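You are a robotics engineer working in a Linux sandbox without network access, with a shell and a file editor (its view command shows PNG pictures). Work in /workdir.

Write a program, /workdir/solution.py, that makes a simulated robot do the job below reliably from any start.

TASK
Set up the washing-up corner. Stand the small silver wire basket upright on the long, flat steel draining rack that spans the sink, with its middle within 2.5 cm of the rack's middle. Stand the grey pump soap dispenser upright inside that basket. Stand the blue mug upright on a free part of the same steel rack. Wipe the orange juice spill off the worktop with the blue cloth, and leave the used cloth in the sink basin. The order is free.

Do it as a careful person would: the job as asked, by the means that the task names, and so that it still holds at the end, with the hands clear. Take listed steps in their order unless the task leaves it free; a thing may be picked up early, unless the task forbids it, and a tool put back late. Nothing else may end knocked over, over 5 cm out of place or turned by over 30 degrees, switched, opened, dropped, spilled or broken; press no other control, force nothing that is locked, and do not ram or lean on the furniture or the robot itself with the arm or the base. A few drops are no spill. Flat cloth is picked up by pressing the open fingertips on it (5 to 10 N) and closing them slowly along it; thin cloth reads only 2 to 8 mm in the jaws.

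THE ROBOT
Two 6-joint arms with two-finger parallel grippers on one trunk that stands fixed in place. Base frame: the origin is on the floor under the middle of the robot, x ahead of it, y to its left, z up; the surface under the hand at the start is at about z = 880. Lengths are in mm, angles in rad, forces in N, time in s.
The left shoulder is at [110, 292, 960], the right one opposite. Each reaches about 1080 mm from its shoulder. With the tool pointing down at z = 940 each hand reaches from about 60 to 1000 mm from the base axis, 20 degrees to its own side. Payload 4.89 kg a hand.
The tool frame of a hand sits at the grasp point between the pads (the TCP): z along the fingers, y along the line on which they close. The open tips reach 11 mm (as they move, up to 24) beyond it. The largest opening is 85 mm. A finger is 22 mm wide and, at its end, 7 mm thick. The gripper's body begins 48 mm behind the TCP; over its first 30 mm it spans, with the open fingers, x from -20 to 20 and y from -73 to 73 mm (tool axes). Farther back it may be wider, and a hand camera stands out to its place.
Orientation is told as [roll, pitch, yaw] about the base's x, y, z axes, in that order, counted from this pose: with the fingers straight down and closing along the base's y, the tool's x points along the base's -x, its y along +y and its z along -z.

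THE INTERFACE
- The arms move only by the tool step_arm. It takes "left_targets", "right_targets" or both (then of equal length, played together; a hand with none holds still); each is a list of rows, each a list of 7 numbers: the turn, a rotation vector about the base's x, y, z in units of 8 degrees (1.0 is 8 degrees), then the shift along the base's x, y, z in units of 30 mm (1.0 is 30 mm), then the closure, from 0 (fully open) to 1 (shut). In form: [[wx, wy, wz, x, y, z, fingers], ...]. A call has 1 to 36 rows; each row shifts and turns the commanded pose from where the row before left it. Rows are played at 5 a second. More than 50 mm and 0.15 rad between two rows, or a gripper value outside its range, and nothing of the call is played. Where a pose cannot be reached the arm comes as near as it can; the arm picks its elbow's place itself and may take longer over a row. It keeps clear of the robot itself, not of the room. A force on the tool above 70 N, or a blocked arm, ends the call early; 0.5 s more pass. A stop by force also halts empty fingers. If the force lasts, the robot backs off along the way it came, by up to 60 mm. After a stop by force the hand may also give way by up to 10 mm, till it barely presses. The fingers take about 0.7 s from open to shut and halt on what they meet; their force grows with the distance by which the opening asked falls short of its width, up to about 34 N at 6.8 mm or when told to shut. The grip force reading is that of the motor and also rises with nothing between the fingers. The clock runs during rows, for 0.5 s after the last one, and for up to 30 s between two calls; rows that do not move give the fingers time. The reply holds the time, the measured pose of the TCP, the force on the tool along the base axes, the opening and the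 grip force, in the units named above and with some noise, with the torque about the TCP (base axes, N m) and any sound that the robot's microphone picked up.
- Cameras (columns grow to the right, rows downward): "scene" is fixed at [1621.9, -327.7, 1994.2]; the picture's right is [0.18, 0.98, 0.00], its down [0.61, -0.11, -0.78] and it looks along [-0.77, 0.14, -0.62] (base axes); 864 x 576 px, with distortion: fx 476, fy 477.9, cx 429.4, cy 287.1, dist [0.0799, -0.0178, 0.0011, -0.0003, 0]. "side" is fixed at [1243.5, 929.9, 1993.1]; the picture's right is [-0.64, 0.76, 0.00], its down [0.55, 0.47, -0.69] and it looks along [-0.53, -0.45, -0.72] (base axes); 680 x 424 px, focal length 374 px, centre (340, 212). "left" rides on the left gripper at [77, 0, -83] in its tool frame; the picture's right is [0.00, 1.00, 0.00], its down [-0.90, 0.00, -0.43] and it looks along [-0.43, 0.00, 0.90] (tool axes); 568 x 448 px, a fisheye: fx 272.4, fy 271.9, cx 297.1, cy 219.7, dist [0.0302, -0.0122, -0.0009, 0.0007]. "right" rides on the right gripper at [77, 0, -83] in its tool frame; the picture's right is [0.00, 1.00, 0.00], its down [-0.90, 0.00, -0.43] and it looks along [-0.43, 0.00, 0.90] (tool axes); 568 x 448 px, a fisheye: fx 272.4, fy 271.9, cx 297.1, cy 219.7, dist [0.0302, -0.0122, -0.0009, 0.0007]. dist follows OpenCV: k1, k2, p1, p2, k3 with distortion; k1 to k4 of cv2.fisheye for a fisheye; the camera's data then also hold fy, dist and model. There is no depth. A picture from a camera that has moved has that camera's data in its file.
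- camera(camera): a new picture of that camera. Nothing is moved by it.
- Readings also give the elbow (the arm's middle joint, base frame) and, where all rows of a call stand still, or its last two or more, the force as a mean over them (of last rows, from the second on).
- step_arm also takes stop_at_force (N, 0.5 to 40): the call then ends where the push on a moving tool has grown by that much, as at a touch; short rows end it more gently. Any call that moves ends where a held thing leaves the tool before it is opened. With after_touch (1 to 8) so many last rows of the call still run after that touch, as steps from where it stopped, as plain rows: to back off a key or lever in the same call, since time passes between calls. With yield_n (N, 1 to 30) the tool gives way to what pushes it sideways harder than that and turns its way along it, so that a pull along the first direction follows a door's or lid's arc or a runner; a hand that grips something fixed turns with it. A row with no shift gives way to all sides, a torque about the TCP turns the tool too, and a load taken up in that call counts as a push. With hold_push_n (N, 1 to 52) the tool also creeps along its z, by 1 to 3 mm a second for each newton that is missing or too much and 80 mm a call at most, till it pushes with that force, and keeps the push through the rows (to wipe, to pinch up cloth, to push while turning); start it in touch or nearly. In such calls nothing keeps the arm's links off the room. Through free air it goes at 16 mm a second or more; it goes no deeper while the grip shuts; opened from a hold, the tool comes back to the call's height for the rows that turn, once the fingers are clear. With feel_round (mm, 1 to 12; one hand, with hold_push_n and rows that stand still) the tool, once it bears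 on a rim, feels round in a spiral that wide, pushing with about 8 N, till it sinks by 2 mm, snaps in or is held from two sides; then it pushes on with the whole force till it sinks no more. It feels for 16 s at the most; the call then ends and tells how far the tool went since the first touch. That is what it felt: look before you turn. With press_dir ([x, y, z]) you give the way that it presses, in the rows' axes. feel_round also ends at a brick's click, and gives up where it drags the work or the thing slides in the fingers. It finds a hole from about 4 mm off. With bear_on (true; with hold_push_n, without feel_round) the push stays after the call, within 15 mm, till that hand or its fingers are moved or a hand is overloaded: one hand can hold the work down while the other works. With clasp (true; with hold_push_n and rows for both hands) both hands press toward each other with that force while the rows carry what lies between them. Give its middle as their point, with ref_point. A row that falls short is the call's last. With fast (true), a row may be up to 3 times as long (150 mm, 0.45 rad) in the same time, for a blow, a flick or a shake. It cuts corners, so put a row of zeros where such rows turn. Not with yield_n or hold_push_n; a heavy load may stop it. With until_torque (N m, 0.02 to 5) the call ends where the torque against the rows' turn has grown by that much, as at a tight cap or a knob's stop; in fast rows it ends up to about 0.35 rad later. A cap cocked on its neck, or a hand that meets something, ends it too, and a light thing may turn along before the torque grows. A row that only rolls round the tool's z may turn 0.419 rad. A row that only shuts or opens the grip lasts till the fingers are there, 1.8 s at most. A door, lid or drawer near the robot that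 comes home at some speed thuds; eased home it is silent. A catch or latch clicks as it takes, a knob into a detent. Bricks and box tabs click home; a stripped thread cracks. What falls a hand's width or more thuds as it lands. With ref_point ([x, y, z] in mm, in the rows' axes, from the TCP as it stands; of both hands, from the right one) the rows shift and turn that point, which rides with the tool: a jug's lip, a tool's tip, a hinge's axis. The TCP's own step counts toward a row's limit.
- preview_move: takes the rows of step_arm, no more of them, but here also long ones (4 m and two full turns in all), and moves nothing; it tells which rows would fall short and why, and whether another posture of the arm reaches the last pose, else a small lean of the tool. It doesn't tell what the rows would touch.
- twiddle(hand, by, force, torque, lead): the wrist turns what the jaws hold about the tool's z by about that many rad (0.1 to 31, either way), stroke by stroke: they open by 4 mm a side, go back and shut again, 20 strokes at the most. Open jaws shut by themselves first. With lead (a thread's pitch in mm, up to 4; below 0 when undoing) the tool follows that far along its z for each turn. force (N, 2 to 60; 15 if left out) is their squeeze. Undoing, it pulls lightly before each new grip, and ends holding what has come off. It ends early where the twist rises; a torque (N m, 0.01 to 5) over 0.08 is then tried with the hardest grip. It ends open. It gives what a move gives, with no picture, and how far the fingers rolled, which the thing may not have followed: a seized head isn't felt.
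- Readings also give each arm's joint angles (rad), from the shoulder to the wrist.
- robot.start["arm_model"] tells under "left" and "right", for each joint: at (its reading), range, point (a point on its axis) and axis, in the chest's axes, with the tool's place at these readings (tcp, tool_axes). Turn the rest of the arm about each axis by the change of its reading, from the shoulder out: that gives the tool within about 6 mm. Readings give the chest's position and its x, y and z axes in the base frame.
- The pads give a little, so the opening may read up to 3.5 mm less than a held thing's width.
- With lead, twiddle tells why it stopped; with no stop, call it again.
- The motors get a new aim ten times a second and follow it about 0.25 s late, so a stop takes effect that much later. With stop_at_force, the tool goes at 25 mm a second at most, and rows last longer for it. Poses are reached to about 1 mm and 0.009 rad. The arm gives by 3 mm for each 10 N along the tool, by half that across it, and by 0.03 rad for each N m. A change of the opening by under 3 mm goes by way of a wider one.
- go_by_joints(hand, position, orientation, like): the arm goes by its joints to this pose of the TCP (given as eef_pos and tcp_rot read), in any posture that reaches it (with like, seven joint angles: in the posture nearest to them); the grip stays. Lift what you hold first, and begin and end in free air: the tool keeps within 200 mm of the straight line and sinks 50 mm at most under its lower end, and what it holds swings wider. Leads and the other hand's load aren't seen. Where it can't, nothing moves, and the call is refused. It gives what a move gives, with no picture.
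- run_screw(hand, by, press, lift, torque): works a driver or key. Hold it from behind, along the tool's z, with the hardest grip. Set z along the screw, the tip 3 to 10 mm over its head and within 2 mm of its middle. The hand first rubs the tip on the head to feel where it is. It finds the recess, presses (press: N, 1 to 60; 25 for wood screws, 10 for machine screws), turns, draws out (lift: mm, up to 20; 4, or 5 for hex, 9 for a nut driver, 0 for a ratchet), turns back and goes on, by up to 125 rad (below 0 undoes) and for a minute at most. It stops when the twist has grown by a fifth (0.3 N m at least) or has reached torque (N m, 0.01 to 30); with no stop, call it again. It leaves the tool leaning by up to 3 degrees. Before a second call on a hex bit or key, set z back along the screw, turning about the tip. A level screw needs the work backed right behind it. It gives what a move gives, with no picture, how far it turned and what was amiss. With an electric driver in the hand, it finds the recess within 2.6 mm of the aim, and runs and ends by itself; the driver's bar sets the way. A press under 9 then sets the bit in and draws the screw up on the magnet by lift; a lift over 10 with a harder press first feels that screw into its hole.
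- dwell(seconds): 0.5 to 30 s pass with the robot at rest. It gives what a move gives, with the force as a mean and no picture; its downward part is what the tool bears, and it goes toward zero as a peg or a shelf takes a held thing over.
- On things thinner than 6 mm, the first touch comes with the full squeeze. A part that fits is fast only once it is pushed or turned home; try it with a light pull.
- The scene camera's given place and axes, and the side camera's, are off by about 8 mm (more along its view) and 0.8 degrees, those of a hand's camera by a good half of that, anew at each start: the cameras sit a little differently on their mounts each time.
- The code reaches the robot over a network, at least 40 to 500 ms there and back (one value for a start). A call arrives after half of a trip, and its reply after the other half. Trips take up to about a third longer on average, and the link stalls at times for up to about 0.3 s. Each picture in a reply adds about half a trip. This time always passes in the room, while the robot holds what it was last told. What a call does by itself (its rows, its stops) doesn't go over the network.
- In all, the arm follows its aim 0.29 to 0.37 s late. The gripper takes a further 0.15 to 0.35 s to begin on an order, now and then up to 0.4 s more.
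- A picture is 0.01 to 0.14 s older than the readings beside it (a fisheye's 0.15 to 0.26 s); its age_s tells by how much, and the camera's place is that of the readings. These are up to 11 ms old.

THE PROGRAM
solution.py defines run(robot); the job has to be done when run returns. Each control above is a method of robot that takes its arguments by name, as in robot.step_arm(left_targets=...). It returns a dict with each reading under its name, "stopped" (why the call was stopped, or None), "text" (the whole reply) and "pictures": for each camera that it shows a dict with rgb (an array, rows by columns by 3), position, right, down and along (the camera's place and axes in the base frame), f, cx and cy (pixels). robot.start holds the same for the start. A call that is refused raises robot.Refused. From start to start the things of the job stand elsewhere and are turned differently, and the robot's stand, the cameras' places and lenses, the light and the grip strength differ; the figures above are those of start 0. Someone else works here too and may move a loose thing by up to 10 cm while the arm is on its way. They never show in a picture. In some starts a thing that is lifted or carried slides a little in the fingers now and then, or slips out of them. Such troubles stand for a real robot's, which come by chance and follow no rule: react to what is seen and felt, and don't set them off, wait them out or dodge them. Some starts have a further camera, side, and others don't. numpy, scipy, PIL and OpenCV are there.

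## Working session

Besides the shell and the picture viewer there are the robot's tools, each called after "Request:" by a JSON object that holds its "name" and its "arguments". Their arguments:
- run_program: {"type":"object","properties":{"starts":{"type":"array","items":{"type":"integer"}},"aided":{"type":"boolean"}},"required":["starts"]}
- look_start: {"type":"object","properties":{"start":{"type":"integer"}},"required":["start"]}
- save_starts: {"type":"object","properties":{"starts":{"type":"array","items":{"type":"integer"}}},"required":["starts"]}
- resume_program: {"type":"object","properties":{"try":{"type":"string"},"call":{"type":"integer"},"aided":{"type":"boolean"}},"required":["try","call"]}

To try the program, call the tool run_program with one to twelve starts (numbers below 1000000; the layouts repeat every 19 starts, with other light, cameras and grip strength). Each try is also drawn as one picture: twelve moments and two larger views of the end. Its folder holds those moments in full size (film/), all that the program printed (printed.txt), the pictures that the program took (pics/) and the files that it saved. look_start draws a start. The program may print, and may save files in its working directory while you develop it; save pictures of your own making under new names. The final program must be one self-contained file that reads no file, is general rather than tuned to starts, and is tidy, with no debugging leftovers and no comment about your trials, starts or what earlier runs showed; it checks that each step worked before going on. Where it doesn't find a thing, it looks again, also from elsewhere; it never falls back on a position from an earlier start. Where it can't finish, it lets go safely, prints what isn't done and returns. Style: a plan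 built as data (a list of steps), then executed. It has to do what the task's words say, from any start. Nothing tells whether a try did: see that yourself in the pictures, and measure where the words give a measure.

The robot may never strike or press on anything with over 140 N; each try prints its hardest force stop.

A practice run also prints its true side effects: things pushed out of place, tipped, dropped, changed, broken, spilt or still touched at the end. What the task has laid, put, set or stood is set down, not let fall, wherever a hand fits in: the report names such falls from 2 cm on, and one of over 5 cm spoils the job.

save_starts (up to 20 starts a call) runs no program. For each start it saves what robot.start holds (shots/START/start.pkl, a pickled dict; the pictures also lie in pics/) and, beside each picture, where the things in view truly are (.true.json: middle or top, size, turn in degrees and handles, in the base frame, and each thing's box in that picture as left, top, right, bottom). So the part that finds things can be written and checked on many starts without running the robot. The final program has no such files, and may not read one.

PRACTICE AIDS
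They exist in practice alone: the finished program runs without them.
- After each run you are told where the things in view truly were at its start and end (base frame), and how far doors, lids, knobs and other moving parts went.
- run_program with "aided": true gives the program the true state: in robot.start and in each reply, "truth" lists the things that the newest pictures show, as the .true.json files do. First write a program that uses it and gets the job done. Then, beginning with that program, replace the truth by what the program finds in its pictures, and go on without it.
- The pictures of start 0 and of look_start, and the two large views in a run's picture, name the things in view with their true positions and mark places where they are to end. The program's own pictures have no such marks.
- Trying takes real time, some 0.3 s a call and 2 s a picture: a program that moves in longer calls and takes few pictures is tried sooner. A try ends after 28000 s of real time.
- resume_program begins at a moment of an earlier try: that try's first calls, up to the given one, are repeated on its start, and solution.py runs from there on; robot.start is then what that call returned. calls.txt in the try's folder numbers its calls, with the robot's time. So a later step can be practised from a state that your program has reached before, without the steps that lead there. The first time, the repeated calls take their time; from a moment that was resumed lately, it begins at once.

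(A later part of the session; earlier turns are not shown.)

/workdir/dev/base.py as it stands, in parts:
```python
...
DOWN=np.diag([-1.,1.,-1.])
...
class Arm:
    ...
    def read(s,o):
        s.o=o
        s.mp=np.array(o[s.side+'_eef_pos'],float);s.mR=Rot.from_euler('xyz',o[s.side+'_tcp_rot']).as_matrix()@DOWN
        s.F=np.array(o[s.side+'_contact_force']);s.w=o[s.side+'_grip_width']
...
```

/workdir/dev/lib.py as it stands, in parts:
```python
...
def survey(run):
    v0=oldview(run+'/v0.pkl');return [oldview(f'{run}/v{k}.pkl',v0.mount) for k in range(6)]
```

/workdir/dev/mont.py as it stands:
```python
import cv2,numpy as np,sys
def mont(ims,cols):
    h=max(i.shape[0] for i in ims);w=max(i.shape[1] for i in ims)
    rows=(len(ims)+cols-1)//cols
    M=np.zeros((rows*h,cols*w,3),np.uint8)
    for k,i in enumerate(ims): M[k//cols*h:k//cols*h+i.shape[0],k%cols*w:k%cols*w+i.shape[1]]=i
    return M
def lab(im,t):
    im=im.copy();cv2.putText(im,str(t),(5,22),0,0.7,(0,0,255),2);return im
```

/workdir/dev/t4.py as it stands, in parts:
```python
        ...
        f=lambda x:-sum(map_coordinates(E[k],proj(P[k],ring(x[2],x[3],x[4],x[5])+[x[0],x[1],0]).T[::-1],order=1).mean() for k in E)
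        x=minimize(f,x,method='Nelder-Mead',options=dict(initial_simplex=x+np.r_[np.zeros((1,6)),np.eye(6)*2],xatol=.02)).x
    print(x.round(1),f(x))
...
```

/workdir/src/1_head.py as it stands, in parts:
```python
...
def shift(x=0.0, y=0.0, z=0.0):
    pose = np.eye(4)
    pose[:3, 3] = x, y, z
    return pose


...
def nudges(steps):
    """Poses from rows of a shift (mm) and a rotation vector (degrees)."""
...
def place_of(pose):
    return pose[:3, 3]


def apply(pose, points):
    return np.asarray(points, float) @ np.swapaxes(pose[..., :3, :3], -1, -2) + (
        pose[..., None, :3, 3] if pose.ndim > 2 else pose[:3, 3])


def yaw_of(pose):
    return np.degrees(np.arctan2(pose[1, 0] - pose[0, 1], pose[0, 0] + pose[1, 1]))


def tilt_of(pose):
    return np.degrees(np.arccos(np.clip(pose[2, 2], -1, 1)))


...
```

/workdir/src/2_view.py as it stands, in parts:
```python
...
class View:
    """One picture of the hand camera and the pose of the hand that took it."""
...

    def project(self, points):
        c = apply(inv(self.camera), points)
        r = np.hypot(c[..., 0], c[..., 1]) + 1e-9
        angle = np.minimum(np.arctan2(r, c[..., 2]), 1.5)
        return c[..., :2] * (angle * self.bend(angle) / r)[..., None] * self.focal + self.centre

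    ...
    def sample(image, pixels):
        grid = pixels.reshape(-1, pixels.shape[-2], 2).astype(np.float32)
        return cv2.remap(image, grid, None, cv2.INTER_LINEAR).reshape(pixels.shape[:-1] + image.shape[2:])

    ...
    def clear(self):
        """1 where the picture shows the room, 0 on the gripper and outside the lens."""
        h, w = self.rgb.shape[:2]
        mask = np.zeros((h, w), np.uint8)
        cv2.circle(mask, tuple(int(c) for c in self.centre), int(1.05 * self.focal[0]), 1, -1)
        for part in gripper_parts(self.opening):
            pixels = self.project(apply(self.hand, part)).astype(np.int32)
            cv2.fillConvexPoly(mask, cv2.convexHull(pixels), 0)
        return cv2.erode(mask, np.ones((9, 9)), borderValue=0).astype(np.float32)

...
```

```bash
cd /workdir && cat dev/lib.py dev/base.py dev/t5.py dev/pl.sh; cat solution.py | head -220
```

```text
import sys,pickle,glob,os,time
sys.path.insert(0,'/workdir/dev')
from mont import mont,lab
exec(''.join(open(f).read() for f in sorted(glob.glob('/workdir/src/*.py'))))
np.set_printoptions(precision=1,suppress=True,linewidth=180)
def oldview(f,mount=None):
    d=pickle.load(open(f,'rb'));H=np.eye(4);H[:3,:3]=d['R'];H[:3,3]=d['p'];p=d['pic']
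    if mount is None:
        C=np.eye(4);C[:3,:3]=np.array([p['right'],p['down'],p['along']]).T;C[:3,3]=p['position']
        C[:3,:3]=Rotation.from_matrix(C[:3,:3]).as_matrix();mount=inv(H)@C
    v=View(p,H,85.,mount);v.truth={t['name']:t for t in d['truth'] or []};return v
def survey(run):
    v0=oldview(run+'/v0.pkl');return [oldview(f'{run}/v{k}.pkl',v0.mount) for k in range(6)]
import pickle, numpy as np, cv2
from scipy.spatial.transform import Rotation as Rot
DOWN=np.diag([-1.,1.,-1.])
def ori(yaw=0,pitch=0,roll=0):
    return Rot.from_euler('xyz',np.radians([roll,pitch,yaw])).as_matrix()@DOWN
class Arm:
    def __init__(s,robot,side):
        s.r=robot;s.side=side;s.g=0.;s.read(robot.start);s.p=s.mp.copy();s.R=s.mR.copy()
    def read(s,o):
        s.o=o
        s.mp=np.array(o[s.side+'_eef_pos'],float);s.mR=Rot.from_euler('xyz',o[s.side+'_tcp_rot']).as_matrix()@DOWN
        s.F=np.array(o[s.side+'_contact_force']);s.w=o[s.side+'_grip_width']
    def rows(s,p,R,g,step,turn):
        d=np.array(p,float)-s.p;w=Rot.from_matrix(R@s.R.T).as_rotvec()
        n=int(max(1,np.ceil(np.linalg.norm(d)/step),np.ceil(np.linalg.norm(w)/turn)))
        s.p=np.array(p,float);s.R=R;s.g=g
        return [[*(w/n/np.radians(8)),*(d/n/30),g]]*n
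    def go(s,p=None,R=None,g=None,step=40,turn=.13,hold=0,**k):
        tp=s.p if p is None else np.array(p,float);tR=s.R if R is None else R
        if p is not None or R is not None: s.p=s.mp.copy();s.R=s.mR.copy()
        rows=s.rows(tp,tR,s.g if g is None else g,step,turn)
        rows+= [[0]*6+[s.g]]*hold
        while rows:
            o=s.r.step_arm(**{s.side+'_targets':[list(map(float,r)) for r in rows[:36]]},**k);rows=rows[36:]
            s.read(o)
            if o['stopped']:
                print('STOP',o['stopped']);s.p=s.mp.copy();s.R=s.mR.copy();break
        print(s.side,'t',o['time'],'cmd',s.p.round(1),'at',s.mp,o[s.side+'_tcp_rot'],'F',s.F,'T',o[s.side+'_ft_torque'],'w',s.w,o[s.side+'_grasp_force'],[l for l in o['text'].split('\n') if not l.startswith(('left_','right_','chest','time','left j','right j'))])
        return o
    def snap(s,name,cam=None):
        o=s.r.camera(camera=cam or s.side)
        pic=o['pictures'][cam or s.side]
        pickle.dump(dict(pic=pic,p=s.mp,R=s.mR,truth=o.get('truth')),open(name+'.pkl','wb'))
        return o
def campose(c,R):
    return np.array(c,float)-R@np.array([77,0,-83.])

def tr(o,*names):
    for t in o.get('truth') or []:
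        if t['name'] in names: print('   TRUE',{k:v for k,v in t.items() if k!='box'})
from lib import *
ims=[]
for s in (2,15,12,3,9):
    V=survey(f'runs/005_start{s}');t=time.time()
    m=calibrate(V,((250,-350),(1000,700)));d=inv(V[0].mount)@m
    print(s,place_of(m).round(2),place_of(V[0].mount),np.degrees(Rotation.from_matrix(d[:3,:3]).as_rotvec()).round(2).tolist(),time.time()-t)
    for sub in ([0,1,2,3],[2,3,4,5],[0,2,4,5]):
        m2=calibrate([V[k] for k in sub],((250,-350),(1000,700)));print('    ',place_of(m2)-place_of(m),round(gap(m,m2)[1],2))
    pickle.dump(m,open(f'runs/005_start{s}/mount.pk','wb'))
    for n,w in (('v1',85),('b1',38),('b2',5.6)):
      if s in(15,12):
        v=oldview(f'runs/005_start{s}/{n}.pkl',m);v.opening=w
        im=v.rgb.copy();im[v.clear<.5,0]=160;ims.append(im[...,::-1])
cv2.imwrite('v/a.png',mont(ims,3))
grep -v '^STOP' $1/printed.txt | sed 's/\["stopped in row.*/STOP/; s/cmd \[[^]]*\] at//; s/ T \[[^]]*\]//; s/^left //; s/wire sponge //; s/ \[\]//' | tr '\n' '@' | sed 's/@    T/ |/g' | tr '@' '\n' | tr -s ' ' | cut -c1-220
import pickle, numpy as np, cv2
from scipy.spatial.transform import Rotation as Rot
DOWN=np.diag([-1.,1.,-1.])
def ori(yaw=0,pitch=0,roll=0):
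    return Rot.from_euler('xyz',np.radians([roll,pitch,yaw])).as_matrix()@DOWN
class Arm:
    def __init__(s,robot,side):
        s.r=robot;s.side=side;s.g=0.;s.read(robot.start);s.p=s.mp.copy();s.R=s.mR.copy()
    def read(s,o):
        s.o=o
        s.mp=np.array(o[s.side+'_eef_pos'],float);s.mR=Rot.from_euler('xyz',o[s.side+'_tcp_rot']).as_matrix()@DOWN
        s.F=np.array(o[s.side+'_contact_force']);s.w=o[s.side+'_grip_width']
    def rows(s,p,R,g,step,turn):
        d=np.array(p,float)-s.p;w=Rot.from_matrix(R@s.R.T).as_rotvec()
        n=int(max(1,np.ceil(np.linalg.norm(d)/step),np.ceil(np.linalg.norm(w)/turn)))
        s.p=np.array(p,float);s.R=R;s.g=g
        return [[*(w/n/np.radians(8)),*(d/n/30),g]]*n
    def go(s,p=None,R=None,g=None,step=40,turn=.13,hold=0,**k):
        tp=s.p if p is None else np.array(p,float);tR=s.R if R is None else R
        if p is not None or R is not None: s.p=s.mp.copy();s.R=s.mR.copy()
        rows=s.rows(tp,tR,s.g if g is None else g,step,turn)
        rows+= [[0]*6+[s.g]]*hold
        while rows:
            o=s.r.step_arm(**{s.side+'_targets':[list(map(float,r)) for r in rows[:36]]},**k);rows=rows[36:]
            s.read(o)
            if o['stopped']:
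                print('STOP',o['stopped']);s.p=s.mp.copy();s.R=s.mR.copy();break
        print(s.side,'t',o['time'],'cmd',s.p.round(1),'at',s.mp,o[s.side+'_tcp_rot'],'F',s.F,'T',o[s.side+'_ft_torque'],'w',s.w,o[s.side+'_grasp_force'],[l for l in o['text'].split('\n') if not l.startswith(('left_','right_','chest','time','left j','right j'))])
        return o
    def snap(s,name,cam=None):
        o=s.r.camera(camera=cam or s.side)
        pic=o['pictures'][cam or s.side]
        pickle.dump(dict(pic=pic,p=s.mp,R=s.mR,truth=o.get('truth')),open(name+'.pkl','wb'))
        return o
def campose(c,R):
    return np.array(c,float)-R@np.array([77,0,-83.])

def tr(o,*names):
    for t in o.get('truth') or []:
        if t['name'] in names: print('   TRUE',{k:v for k,v in t.items() if k!='box'})
def run(robot):
    L=Arm(robot,'left');Rr=Arm(robot,'right')
    T={t['name']:t for t in robot.start['truth']}
    B='wire sponge basket';D='soap dispenser';M='mug'
    def upd(o):
        for t in o.get('truth') or []: T[t['name']]=t
    def short(n):
        t=T[n];print('    T',n,t.get('top') or t['centre'],t['yaw'],t.get('tilt'))
    Rr.go([330,-680,1280])
    def snap(name):
        o=L.snap(name);upd(o);return o
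    def go(*a,n=None,**k):
        o=L.go(*a,**k);upd(o)
        if n: short(n)
        return o
    def fine(p,R):
        for i in range(2): go(p,R)
    def view(name,c,yaw,pitch,roll=0):
        R=ori(yaw,pitch,roll);go(campose(c,R),R,hold=1);snap(name)
    go([500,450,1250],ori())
    view('v0',[500,560,1330],0,15)
    view('v1',[700,420,1330],0,25)
    view('v2',[600,250,1330],-45,10)
    view('v3',[450,250,1330],-90,0)
    view('v4',[480,0,1330],-90,25)
    view('v5',[380,-50,1330],0,15)
    rk=np.array(T['wire draining rack']['top'])
    def bc(): 
        a=np.radians(T[B]['yaw']);return np.array(T[B]['top'])-35*np.array([np.cos(a),np.sin(a),0])
    b=bc();go([b[0]+35,b[1],1180],ori(-90,10),g=.55,n=B);snap('b0');b=bc()
    go([b[0]+35,b[1],1120],ori(-90),n=B);b=bc()
    go([b[0]+35,b[1],1020],n=B);b=bc();fine([b[0]+35,b[1],1020],ori(-90));snap('b1')
    go([b[0]+35,b[1],953],step=20,stop_at_force=8,n=B);go(g=1,n=B);snap('b2')
    go([b[0]+35,b[1],980],step=10,n=B);go([b[0]+35,b[1],1025],step=15,n=B);snap('b3')
    go([rk[0]-100,rk[1]-100,1025],ori(-45),step=30,n=B);go([rk[0],rk[1]+33,1000],ori(0),step=30,n=B);go([rk[0],rk[1]+33,965],step=20,n=B);snap('b4')
    go([rk[0],rk[1]+33,905],step=5,stop_at_force=3,n=B);go(g=.6,n=B)
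    go([rk[0],rk[1]+33,1100],step=25,g=.6,n=B);go([rk[0],rk[1],1120],ori(0,15),g=0,hold=1);snap('b5')
    go([rk[0]-100,rk[1]-30,1080],ori(0,-15),g=0,hold=1);snap('b6')
    d=np.array(T[D]['centre'])
    R=ori(-90,-45);z=R[:,2];g=np.array([d[0],d[1],993])
    go([d[0],d[1]+130,1200],ori(-90,-10));snap('d0');short(D);d=np.array(T[D]['centre']);g=np.array([d[0],d[1],993])
    go(g-100*z,R,hold=1,n=D);snap('d1');d=np.array(T[D]['centre']);g=np.array([d[0],d[1],993]);fine(g-90*z,R)
    go(g,step=20,stop_at_force=8,n=D);go(g=1,n=D);snap('d2')
    go(g+[0,0,25],step=10,n=D);go(g+[0,0,70],step=15,n=D);snap('d3')
    b=bc();yb=T[B]['yaw']
    go([rk[0]-150,rk[1]-150,1085],ori(-45,-45),step=30,n=D);go([b[0]+20,b[1],1085],ori(yb,-45),step=30,n=D);fine([b[0]+20,b[1],1085],ori(yb,-45));snap('d4')
    go([b[0]+20,b[1],950],step=10,stop_at_force=5,n=D);snap('d5');short(B)
    if L.mp[2]>1020: return
    go(g=0,n=D)
    go(L.mp-90*L.R[:,2],step=20,n=D);snap('d6')
    go([rk[0]-100,rk[1]-50,1200],ori(0,0));
    def mc():
        a=np.radians(T[M]['yaw']);return np.array(T[M]['centre'])-19*np.array([np.cos(a),np.sin(a),0])
    m=mc();h=T[M]['yaw']%180
    yaw=0 if not 45<h<135 else (h-90+50 if h<90 else h-90-50)
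    go([m[0]-30,m[1]+30,1200],ori(0,10));snap('m0');m=mc();short(M)
    R=ori(yaw);go([m[0],m[1],1130],R,n=M);m=mc();go([m[0],m[1],1030],n=M);snap('m1');m=mc();fine([m[0],m[1],1000],R);snap('m2')
    go([m[0],m[1],945],step=20,stop_at_force=8,n=M);go(g=1,n=M);snap('m3')
    go([m[0],m[1],965],step=10,n=M);go([m[0],m[1],995],step=15,n=M);snap('m4')
    go([rk[0]-160,rk[1]-100,995],step=30,n=M);go([rk[0]-160,rk[1],985],step=30,n=M);go([rk[0]-160,rk[1],960],step=20,n=M);snap('m5')
    go([rk[0]-160,rk[1],900],step=5,stop_at_force=4,n=M);go(g=0,n=M)
    go([rk[0]-160,rk[1],1150],step=25,hold=1,n=M);snap('m6')
```

View /workdir/start0/pics/000_scene.png

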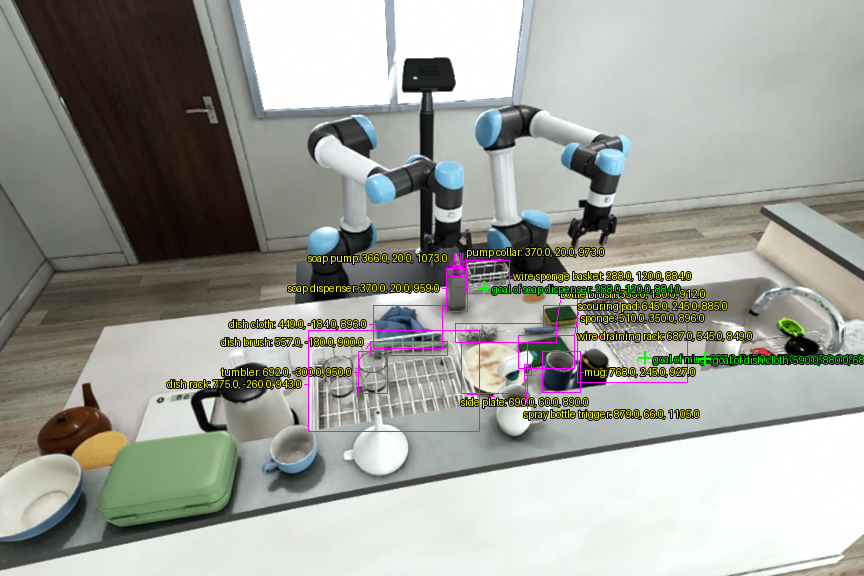

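```bash
cd /workdir && cat dev/mont.py && python -c "
import sys;sys.path.insert(0,'dev')
from lib import *
V=survey('runs/005_start9')
cv2.imwrite('v/a.png',mont([v.rgb[...,::-1] for v in V],3))
for k,t in V[0].truth.items():print(k,{a:b for a,b in t.items() if a not in('box','name')})
"
```

```text
import cv2,numpy as np,sys
def mont(ims,cols):
    h=max(i.shape[0] for i in ims);w=max(i.shape[1] for i in ims)
    rows=(len(ims)+cols-1)//cols
    M=np.zeros((rows*h,cols*w,3),np.uint8)
    for k,i in enumerate(ims): M[k//cols*h:k//cols*h+i.shape[0],k%cols*w:k%cols*w+i.shape[1]]=i
    return M
def lab(im,t):
    im=im.copy();cv2.putText(im,str(t),(5,22),0,0.7,(0,0,255),2);return im
wire sponge basket {'top': [320.0, 108.0, 884.0], 'size': [60.0, 66.0], 'yaw': -90.0}
wire draining rack {'top': [687.0, 545.0, 849.0], 'size': [140.0, 480.0], 'yaw': -90.0}
soap dispenser {'centre': [370.0, 20.0, 959.0], 'size': [58.0, 58.0, 158.0], 'yaw': -90.0, 'tilt': 0, 'foot_top_z': [880.0, 1038.0]}
mug {'centre': [770.0, 302.0, 927.0], 'size': [116.0, 78.0, 95.0], 'yaw': -90.0, 'tilt': 0, 'foot_top_z': [880.0, 975.0], 'handles': [[770.0, 248.0, 935.0]]}
dish cloth {'centre': [449.0, -184.0, 896.0], 'corners': [[541.0, -248.0, 888.0], [525.0, -63.0, 892.0], [370.0, -155.0, 881.0], [415.0, -276.0, 887.0]], 'top_z': 929.0, 'own_corners': [[412.0, -139.0, 881.0], [379.0, -215.0, 881.0], [521.0, -233.0, 881.0], [525.0, -63.0, 892.0]], 'lies_open': 0.29}
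sink {'top': [590.0, 880.0, 683.0], 'size': [440.0, 250.0], 'yaw': -90.0}
steel flask {'centre': [867.0, 630.0, 1021.0], 'size': [78.0, 76.0, 189.0], 'yaw': -89.0, 'tilt': 145, 'foot_top_z': [913.0, 1129.0]}
outer shelf hook {'centre': [837.0, 708.0, 1036.0], 'handles': [[838.0, 709.0, 1042.0]], 'moves': 'slides', 'axis': [0.0, -1.0, 0.0], 'now': 0.0, 'shut_open': [0.0, -15.0]}
inner shelf hook {'centre': [837.0, 748.0, 1036.0], 'handles': [[838.0, 749.0, 1042.0]], 'moves': 'slides', 'axis': [0.0, -1.0, 0.0], 'now': 0.0, 'shut_open': [0.0, -40.0]}
sponge {'centre': [510.0, 350.0, 896.0], 'corners': [[540.0, 305.0, 883.0], [540.0, 395.0, 883.0], [480.0, 395.0, 883.0], [480.0, 305.0, 909.0]], 'top_z': 912.0}
spout seal {'centre': [878.0, 743.0, 1027.0], 'size': [28.0, 28.0, 11.0], 'yaw': -90.0, 'tilt': 0, 'foot_top_z': [1022.0, 1033.0]}
sealing ring {'centre': [885.0, 741.0, 1024.0], 'size': [57.0, 57.0, 5.0], 'yaw': -90.0, 'tilt': 0, 'foot_top_z': [1022.0, 1027.0]}
green spout cover {'centre': [830.0, 846.0, 1057.0], 'handles': [[801.0, 847.0, 1064.0]], 'moves': 'turns', 'axis': [-0.02, -1.0, 0.0], 'pivot': [861.0, 846.0, 1062.0], 'now': 175.9, 'shut_open': [0.0, 176.0]}
measuring jug {'centre': [605.0, -600.0, 952.0], 'size': [173.0, 120.0, 145.0], 'yaw': -90.0, 'tilt': 0, 'foot_top_z': [880.0, 1025.0], 'handles': [[605.0, -681.0, 960.0]]}
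```

View /workdir/v/a.png

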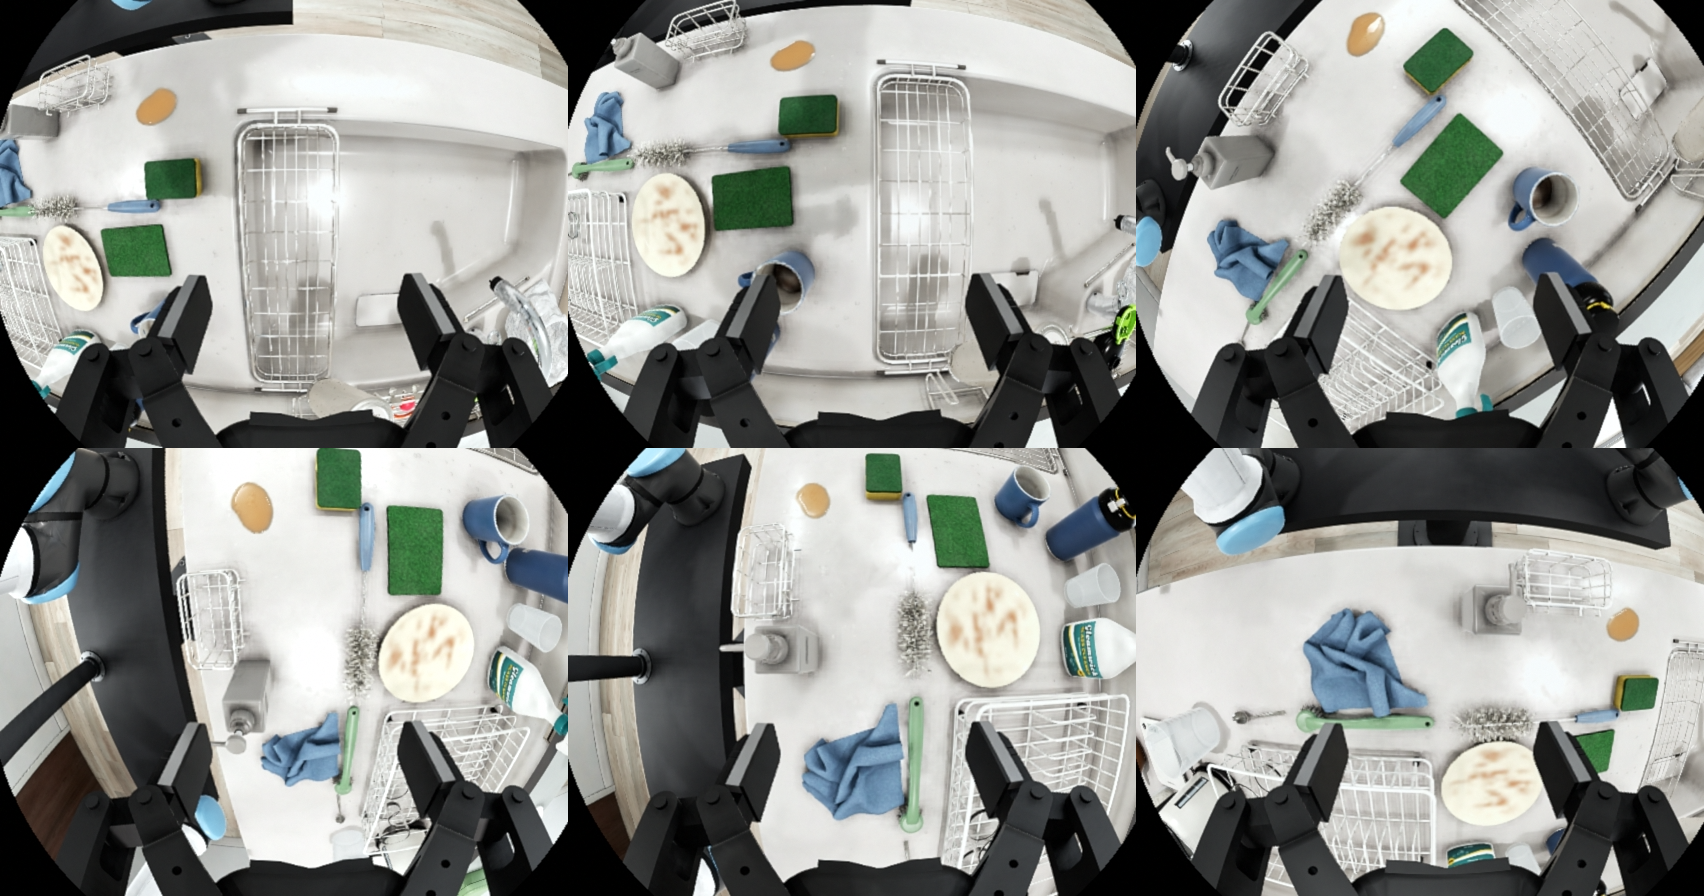

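```bash
cd /workdir && cat > src/3_models.py <<'E'


# ---------------------------------------------------------------- line models

def edge(path, faces=(), spacing=6.0):
    """Samples along a path: point, step, and the normals of the faces that show it (0: a wire)."""
    path = np.asarray(path, float)
    run = np.r_[0, np.cumsum(np.linalg.norm(np.diff(path, axis=0), axis=1))]
    stops = np.linspace(0, run[-1], max(2, round(run[-1] / spacing)) + 1)
    marks = np.column_stack([np.interp(stops, run, axis) for axis in path.T])
    normals = np.resize(np.array(faces, float), (2, 3)) if len(faces) else np.zeros((2, 3))
    return np.concatenate([((marks[1:] + marks[:-1]) / 2)[:, None], np.diff(marks, axis=0)[:, None],
                           np.tile(normals, (len(marks) - 1, 1, 1))], 1)


def ring(half_x, half_y, radius, z, solid=False, spacing=6.0):
    """A level rounded rectangle; the foot of a solid shows only on the side of the eye."""
    path = [(sx * (half_x - radius) + radius * np.cos(a), sy * (half_y - radius) + radius * np.sin(a), z)
            for k, (sx, sy) in enumerate([(1, 1), (-1, 1), (-1, -1), (1, -1)])
            for a in np.radians(np.linspace(90 * k, 90 * k + 90, 10))]
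    samples = edge(path + path[:1], spacing=spacing)
    if solid:
        samples[:, 2:] = np.cross(samples[:, 1], UP)[:, None]
    return samples


@dataclass
class Model:
    """A thing's visible lines, in a frame at the middle of its foot."""
    name: str
    edges: list
    height: float
    period: int
    cylinders: tuple = ()
    blue_wall: bool = False

    @cached_property
    def samples(self):
        return np.concatenate(self.edges)

    def outline(self, eye):
        """Points and steps of the lines that an eye at this place sees."""
        facing = np.einsum('nkj,nj->nk', self.samples[:, 2:], eye - self.samples[:, 0]).max(1) >= 0
        lines = [self.samples[facing]]
        for (radius, low, high), side in product(self.cylinders, (-1, 1)):
            if np.hypot(*eye[:2]) > radius:
                a = np.arctan2(eye[1], eye[0]) + side * np.arccos(radius / np.hypot(*eye[:2]))
                lines.append(edge([(radius * np.cos(a), radius * np.sin(a), z) for z in (low, high)]))
        lines = np.concatenate(lines)
        return lines[:, 0], lines[:, 1]


BASKET = Model('basket', [
    ring(72, 37, 14, 84.5), ring(71, 37, 14, 65), ring(68.5, 35.5, 14, 25),
    *(edge([(-72, y, 84), (-68, y, 12), (-60, y, 3), (60, y, 3), (68, y, 12), (72, y, 84)]) for y in (-20, 0, 20)),
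    *(edge([(x, -37, 84), (x, -34, 10), (x, -27, 2), (x, 27, 2), (x, 34, 10), (x, 37, 84)]) for x in (-38, 0, 38)),
], height=85, period=180)

RACK = Model('rack', [
    ring(259.5, 81.5, 35, 28, spacing=10),
    *(edge([(x, -82, 35), (x, 82, 35)], spacing=8) for x in (-283, 283)),
    *(edge([(-235, y, -2), (235, y, -2)], spacing=20) for y in (-48, -29, -9.6, 9.6, 29, 48)),
], height=35, period=180)

DISPENSER = Model('dispenser', [
    ring(29, 29, 5, 139), ring(29, 29, 5, 1, solid=True),
    *(edge([(27.5 * x, 27.5 * y, 3), (27.5 * x, 27.5 * y, 137)], [(x, 0, 0), (0, y, 0)])
      for x, y in product((-1, 1), repeat=2)),
    ring(15.5, 15.5, 15.5, 163, spacing=4), ring(13.5, 13.5, 13.5, 200, spacing=4),
    *(edge([(14, y, 194), (45, y, 191)], spacing=3) for y in (-4, 4)),
], height=200, period=360, cylinders=((15.5, 145, 163),))

MUG = Model('mug', [
    ring(39, 39, 39, 94, spacing=4), ring(35, 35, 35, 95, spacing=4), ring(38, 38, 38, 1, solid=True, spacing=4),
], height=95, period=1, cylinders=((39, 4, 92),), blue_wall=True)

PADS = Model('fingers', [
    edge(path, spacing=1.5) for y in (-1, 1) for path in (
        [(-11, 42.5 * y, -20), (-11, 42.5 * y, 11), (11, 42.5 * y, 11), (11, 42.5 * y, -20)],
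        [(11, 42.5 * y, 11), (11, 49.5 * y, 11), (11, 49.5 * y, -5)])
], height=0, period=360)


def support(model, views, poses, blur):
    """For each pose, how well the pictures' edges run along the model's lines (0 to 1)."""
    found, total = 0.0, 1e-6
    for view in views:
        points, steps = model.outline(apply(inv(poses[0]), place_of(view.camera)))
        pixels = view.project(points, poses)
        dx, dy = np.moveaxis(view.project(points + steps / 10, poses) - pixels, -1, 0)
        field, length = view.sample(view.lines(blur), pixels), np.hypot(dx, dy) + 1e-6
        found = found + ((field[..., 0] * (dx * dx - dy * dy) + field[..., 1] * 2 * dx * dy) / length).sum(1)
        total = total + (length * (0.1 + 0.9 * view.sample(view.clear, pixels))).sum(1)
    return found / total


def refine(model, views, pose, spread, blurs=(4, 3, 2, 2, 1.5, 1, 1, 1, 0.7, 0.7), frame=None):
    """The best pose near this one and its support; `spread` gives the freedom in the axes of `frame`."""
    random, spread = np.random.default_rng(0), np.asarray(spread, float)
    frame = shift(z=model.height / 2) if frame is None else frame
    count = 20 * np.count_nonzero(spread) + 10
    for blur, scale in zip(blurs, np.geomspace(1, 0.04, len(blurs))):
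        steps = random.normal(size=(count, 6)) * spread * scale * random.uniform(0.3, 1.2, (count, 1))
        steps[0] = 0
        poses = pose @ frame @ nudges(steps) @ inv(frame)
        scores = support(model, views, poses, blur)
        pose = poses[scores.argmax()]
    return pose, scores.max()
E
python - <<'E'
import re
s=open('/workdir/src/2_view.py').read()
s=s.replace('''    def project(self, points):
        c = apply(inv(self.camera), points)
''','''    def project(self, points, pose=np.eye(4)):
        c = apply(inv(self.camera) @ pose, points)
''')
s=s.replace("int(1.05 * self.focal[0])","int(1.1 * self.focal[0])")
open('/workdir/src/2_view.py','w').write(s)
E
cat >> dev/lib.py <<'E'
def startview(s,side='left'):
    d=pickle.load(open(f'/workdir/shots/{s}/start.pkl','rb'));p=d['pictures'][side]
    H=np.eye(4);H[:3,:3]=Rotation.from_euler('xyz',d[side+'_tcp_rot']).as_matrix()@DOWN[:3,:3];H[:3,3]=d[side+'_eef_pos']
    C=np.eye(4);C[:3,:3]=np.array([p['right'],p['down'],p['along']]).T;C[:3,3]=p['position'];C[:3,:3]=Rotation.from_matrix(C[:3,:3]).as_matrix()
    return View(p,H,d[side+'_grip_width'],inv(H)@C)
def draw(v,model,pose,im=None,k=2,col=(0,0,255)):
    if im is None: im=cv2.resize(v.rgb[...,::-1],None,fx=k,fy=k,interpolation=cv2.INTER_CUBIC)
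    P,S=model.outline(apply(inv(pose),place_of(v.camera)))
    for q in v.project(P,pose): cv2.circle(im,tuple(np.round(((q+.5)*k-.5)*8).astype(int).tolist()),8,col,-1,cv2.LINE_AA,3)
    return im
def crop(v,im,model,pose,k,size):
    c=(v.project(model.samples[:,0],pose).mean(0)*k).astype(int)
    return cv2.getRectSubPix(im,size,(float(c[0]),float(c[1])))
def showpose(p): return f'{place_of(p)} yaw {yaw_of(p):.1f} tilt {tilt_of(p):.1f}'
E
cat > dev/t6.py <<'E'
from lib import *
D=[];ims=[]
for s in range(19):
  for side in('left','right'):
    v=startview(s,side);v.__dict__['clear']=np.ones(v.rgb.shape[:2],np.float32)
    best=max((refine(PADS,[v],v.hand@shift(*o),[4,4,4,0,0,0],blurs=(6,4,3,2,2,1.5,1,1,1,.7,.7,.7)) for o in [(0,0,0),(0,5,0),(0,-5,0),(5,0,0),(-5,0,0),(0,0,6),(0,0,-6)]),key=lambda a:a[1])
    d=place_of(inv(v.hand)@best[0]);D.append(d)
    if s<4:print(s,side,place_of(v.mount),v.mount[:3,2].round(3).tolist(),v.opening,d,round(best[1],2))
    if s in(0,1,2,9) and side=='left': ims.append(draw(v,PADS,best[0],k=3)[720:1150,350:1500])
print(np.array(D).T);print(np.median(D,0),np.mean(D,0),np.std(D,0))
cv2.imwrite('v/a.png',mont(ims,1))
E
python dev/t6.py
```

```text
0 left [ 75.9  -0.5 -84.2] [-0.43, -0.002, 0.903] 85.3 [-0.2 -2.9 -7.6] 0.54
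0 right [ 76.9  -0.7 -83.2] [-0.43, -0.002, 0.903] 85.2 [ 0.9 -2.2 -9.6] 0.62
1 left [ 76.8   1.5 -84.3] [-0.431, 0.001, 0.902] 85.4 [ 3.7  2.9 -4.1] 0.58
1 right [ 76.1   0.6 -83. ] [-0.432, 0.0, 0.902] 85.1 [ 1.7  2.8 -5.8] 0.5
2 left [ 78.1   0.  -84. ] [-0.431, 0.001, 0.903] 85.2 [ 5.2  1.  -2.2] 0.56
2 right [ 76.2   0.7 -82.1] [-0.43, 0.001, 0.903] 85.2 [-9.5 -1.2  3.8] 0.55
3 left [ 78.3   0.  -84. ] [-0.43, -0.001, 0.903] 84.9 [ 2.7  1.4 -0.3] 0.6
3 right [ 77.1   0.6 -83.2] [-0.43, -0.002, 0.903] 85.5 [-0.2 -0.5 -1.1] 0.6
[[ -0.2   0.9   3.7   1.7   5.2  -9.5   2.7  -0.2   1.3   1.7   2.7   9.6  -0.6   3.7  -3.2   0.5  -0.1  -1.4   0.6   6.2  -3.7   1.7   2.3   3.5   3.9   0.    2.4  -3.4   3.7
    2.7   3.3  -2.5  -0.8   1.4   2.3   1.4  -4.7  -0.6]
 [ -2.9  -2.2   2.9   2.8   1.   -1.2   1.4  -0.5  -1.1  -0.9  -3.7   0.3  -3.9  -4.2   2.9   2.6  -3.   -2.8   4.6   0.9  -3.7  -2.5   3.3  -2.4   2.9   2.3  -1.5  -1.6   0.4
   -3.7  -3.9  -2.6  -0.9  -5.8   1.3   3.   -1.    1.2]
 [ -7.6  -9.6  -4.1  -5.8  -2.2   3.8  -0.3  -1.1 -10.9   0.8  -3.9  -4.2  -5.6  -5.9  -8.4   4.5  -7.7   2.2  -8.4  -5.6   2.7  -6.2  -1.6   0.1  -3.2  -2.6   0.3  -4.9 -11.6
   -2.7  -6.    5.8  -1.4  -1.2  -1.4   0.7  -2.1   2. ]]
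[ 1.4 -1.  -2.7] [ 1.  -0.6 -3. ] [3.3 2.6 4.2]
```

View /workdir/v/a.png

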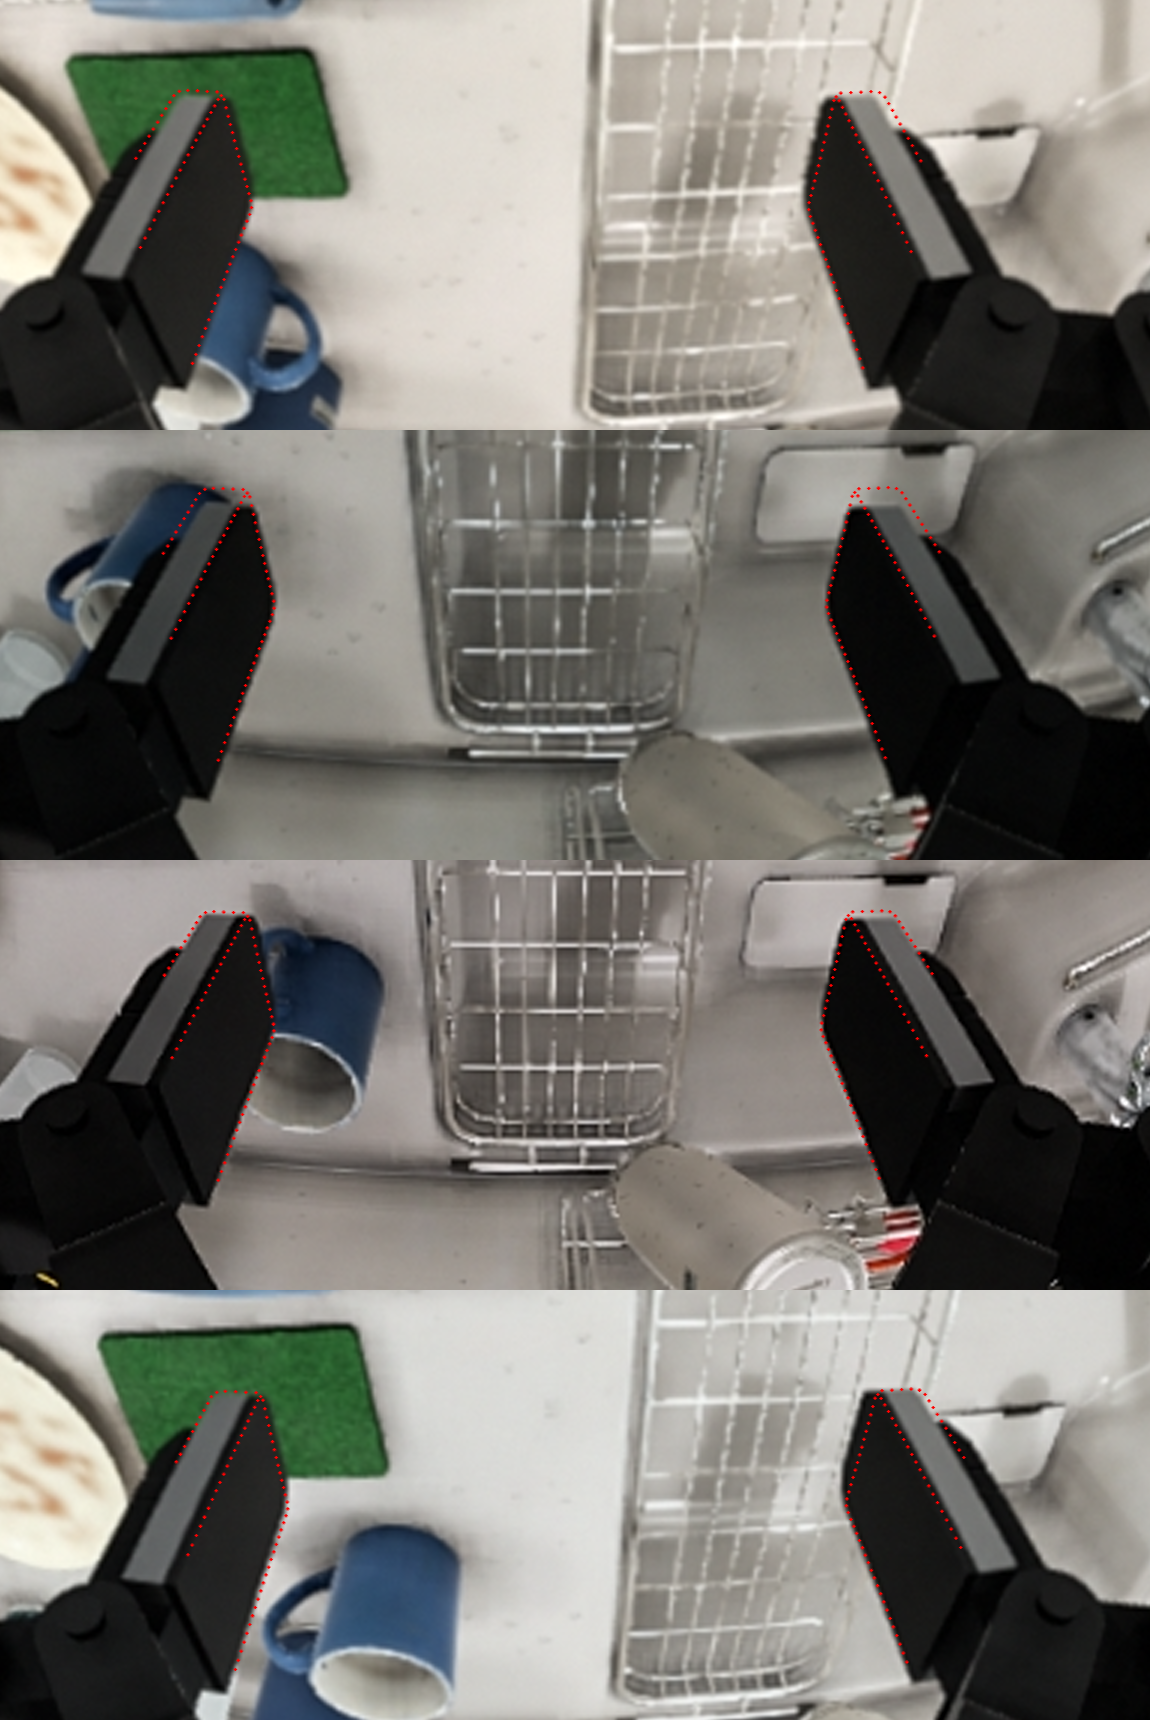

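```bash
cd /workdir && cat > dev/t6.py <<'E'
from lib import *
from scipy.optimize import minimize
def pads(y0,y1,y2,L,w=11,tip=11):
    return Model('fingers',[edge(path,spacing=1.5) for y in (-1,1) for path in (
        [(-w,y0*y,tip-L),(-w,y0*y,tip),(w,y0*y,tip)],
        [(w,y1*y,tip),(w,y2*y,tip),(w,y2*y,tip-L),(w,y1*y,tip-L),(w,y1*y,tip)])],0,360)
V=[]
for s in range(19):
  for side in('left','right'):
    v=startview(s,side);v.__dict__['clear']=np.ones(v.rgb.shape[:2],np.float32)
    v.mount[:3,3]=(77,0,-83);V.append(v)
par=np.array([42.5,43.8,50,37.5,11])
for it in range(3):
  M=pads(*par);P=[]
  for v in V:
    P.append(max((refine(M,[v],v.hand@shift(*o),[4,4,4,0,0,0],blurs=(6,4,3,2,2,1.5,1,1,1,.7,.7,.7)) for o in [(0,0,0),(0,5,0),(0,-5,0),(5,0,0),(-5,0,0),(0,0,6),(0,0,-6)]),key=lambda a:a[1]))
  D=np.array([place_of(inv(v.hand)@p[0]) for v,p in zip(V,P)])
  print(par.round(2).tolist(),np.mean([p[1] for p in P]),np.median(D,0),D.mean(0),D.std(0))
  f=lambda q:-np.mean([support(pads(42.5,*q[:4]),[v],(p[0]@shift(q[4],0,q[5]))[None],.7)[0] for v,p in zip(V,P)])
  x0=np.r_[par[1:],0,0]
  r=minimize(f,x0,method='Nelder-Mead',options=dict(initial_simplex=np.vstack([x0,x0+.5*np.eye(6)]),maxfev=150));par[1:]=r.x[:4]
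print(D.T);print([round(float(p[1]),2) for p in P])
cv2.imwrite('v/a.png',mont([draw(V[i],M,P[i][0],k=3)[720:1150,350:1500] for i in (0,2,4,18)],1))
E
python dev/t6.py
```

```text
[42.5, 43.8, 50.0, 37.5, 11.0] 0.6409306462920772 [ 0.1 -1.2 -0.2] [-0.2 -0.7 -0.4] [3.1 2.5 4.2]
[42.5, 45.6, 51.03, 35.46, 9.33] 0.7887377210513676 [-0.4 -1.1 -0. ] [-0.8 -0.7 -0.4] [3.2 2.6 4.3]
[42.5, 45.54, 50.97, 35.45, 9.4] 0.7894043996610072 [-0.4 -1.2 -0.2] [-0.7 -0.7 -0.4] [3.2 2.6 4.3]
[[ -1.   -1.4   1.6   1.4   3.5 -10.3   0.6  -3.1   0.2  -0.7   0.9   7.   -0.2   2.1  -4.9  -1.7  -1.3  -3.3  -1.1   4.2  -6.6  -0.4   2.2   0.6   2.1  -0.9   0.1  -5.5   2.5
    1.5   0.1  -5.6  -2.5   0.1  -0.5  -0.5  -5.4  -2.1]
 [ -2.5  -1.5   1.5   1.8   1.   -2.4   1.3  -1.1  -0.6  -0.5  -2.5   1.2  -3.1  -3.7   3.9   3.   -3.1  -2.1   3.8   0.4  -4.1  -3.1   4.5  -2.    2.1   1.5  -2.7  -2.2   0.3
   -3.4  -4.   -2.9  -2.   -6.    0.4   2.6  -1.2   1.9]
 [ -3.1  -8.5  -1.8  -3.    0.9   7.    3.2  -0.4  -6.5   2.8  -2.1  -2.5  -2.6  -3.9  -5.2   7.   -1.3   2.5  -4.4  -5.    9.   -5.8   2.    2.4   0.4   0.1   2.7  -2.9 -10.
   -0.8  -4.3   7.4   1.4   0.2   0.6   1.8   2.    3.8]]
[0.78, 0.82, 0.8, 0.77, 0.77, 0.75, 0.78, 0.77, 0.79, 0.81, 0.78, 0.81, 0.81, 0.81, 0.79, 0.79, 0.8, 0.8, 0.81, 0.82, 0.76, 0.81, 0.79, 0.79, 0.76, 0.77, 0.78, 0.8, 0.81, 0.8, 0.8, 0.79, 0.8, 0.79, 0.77, 0.79, 0.74, 0.79]
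```

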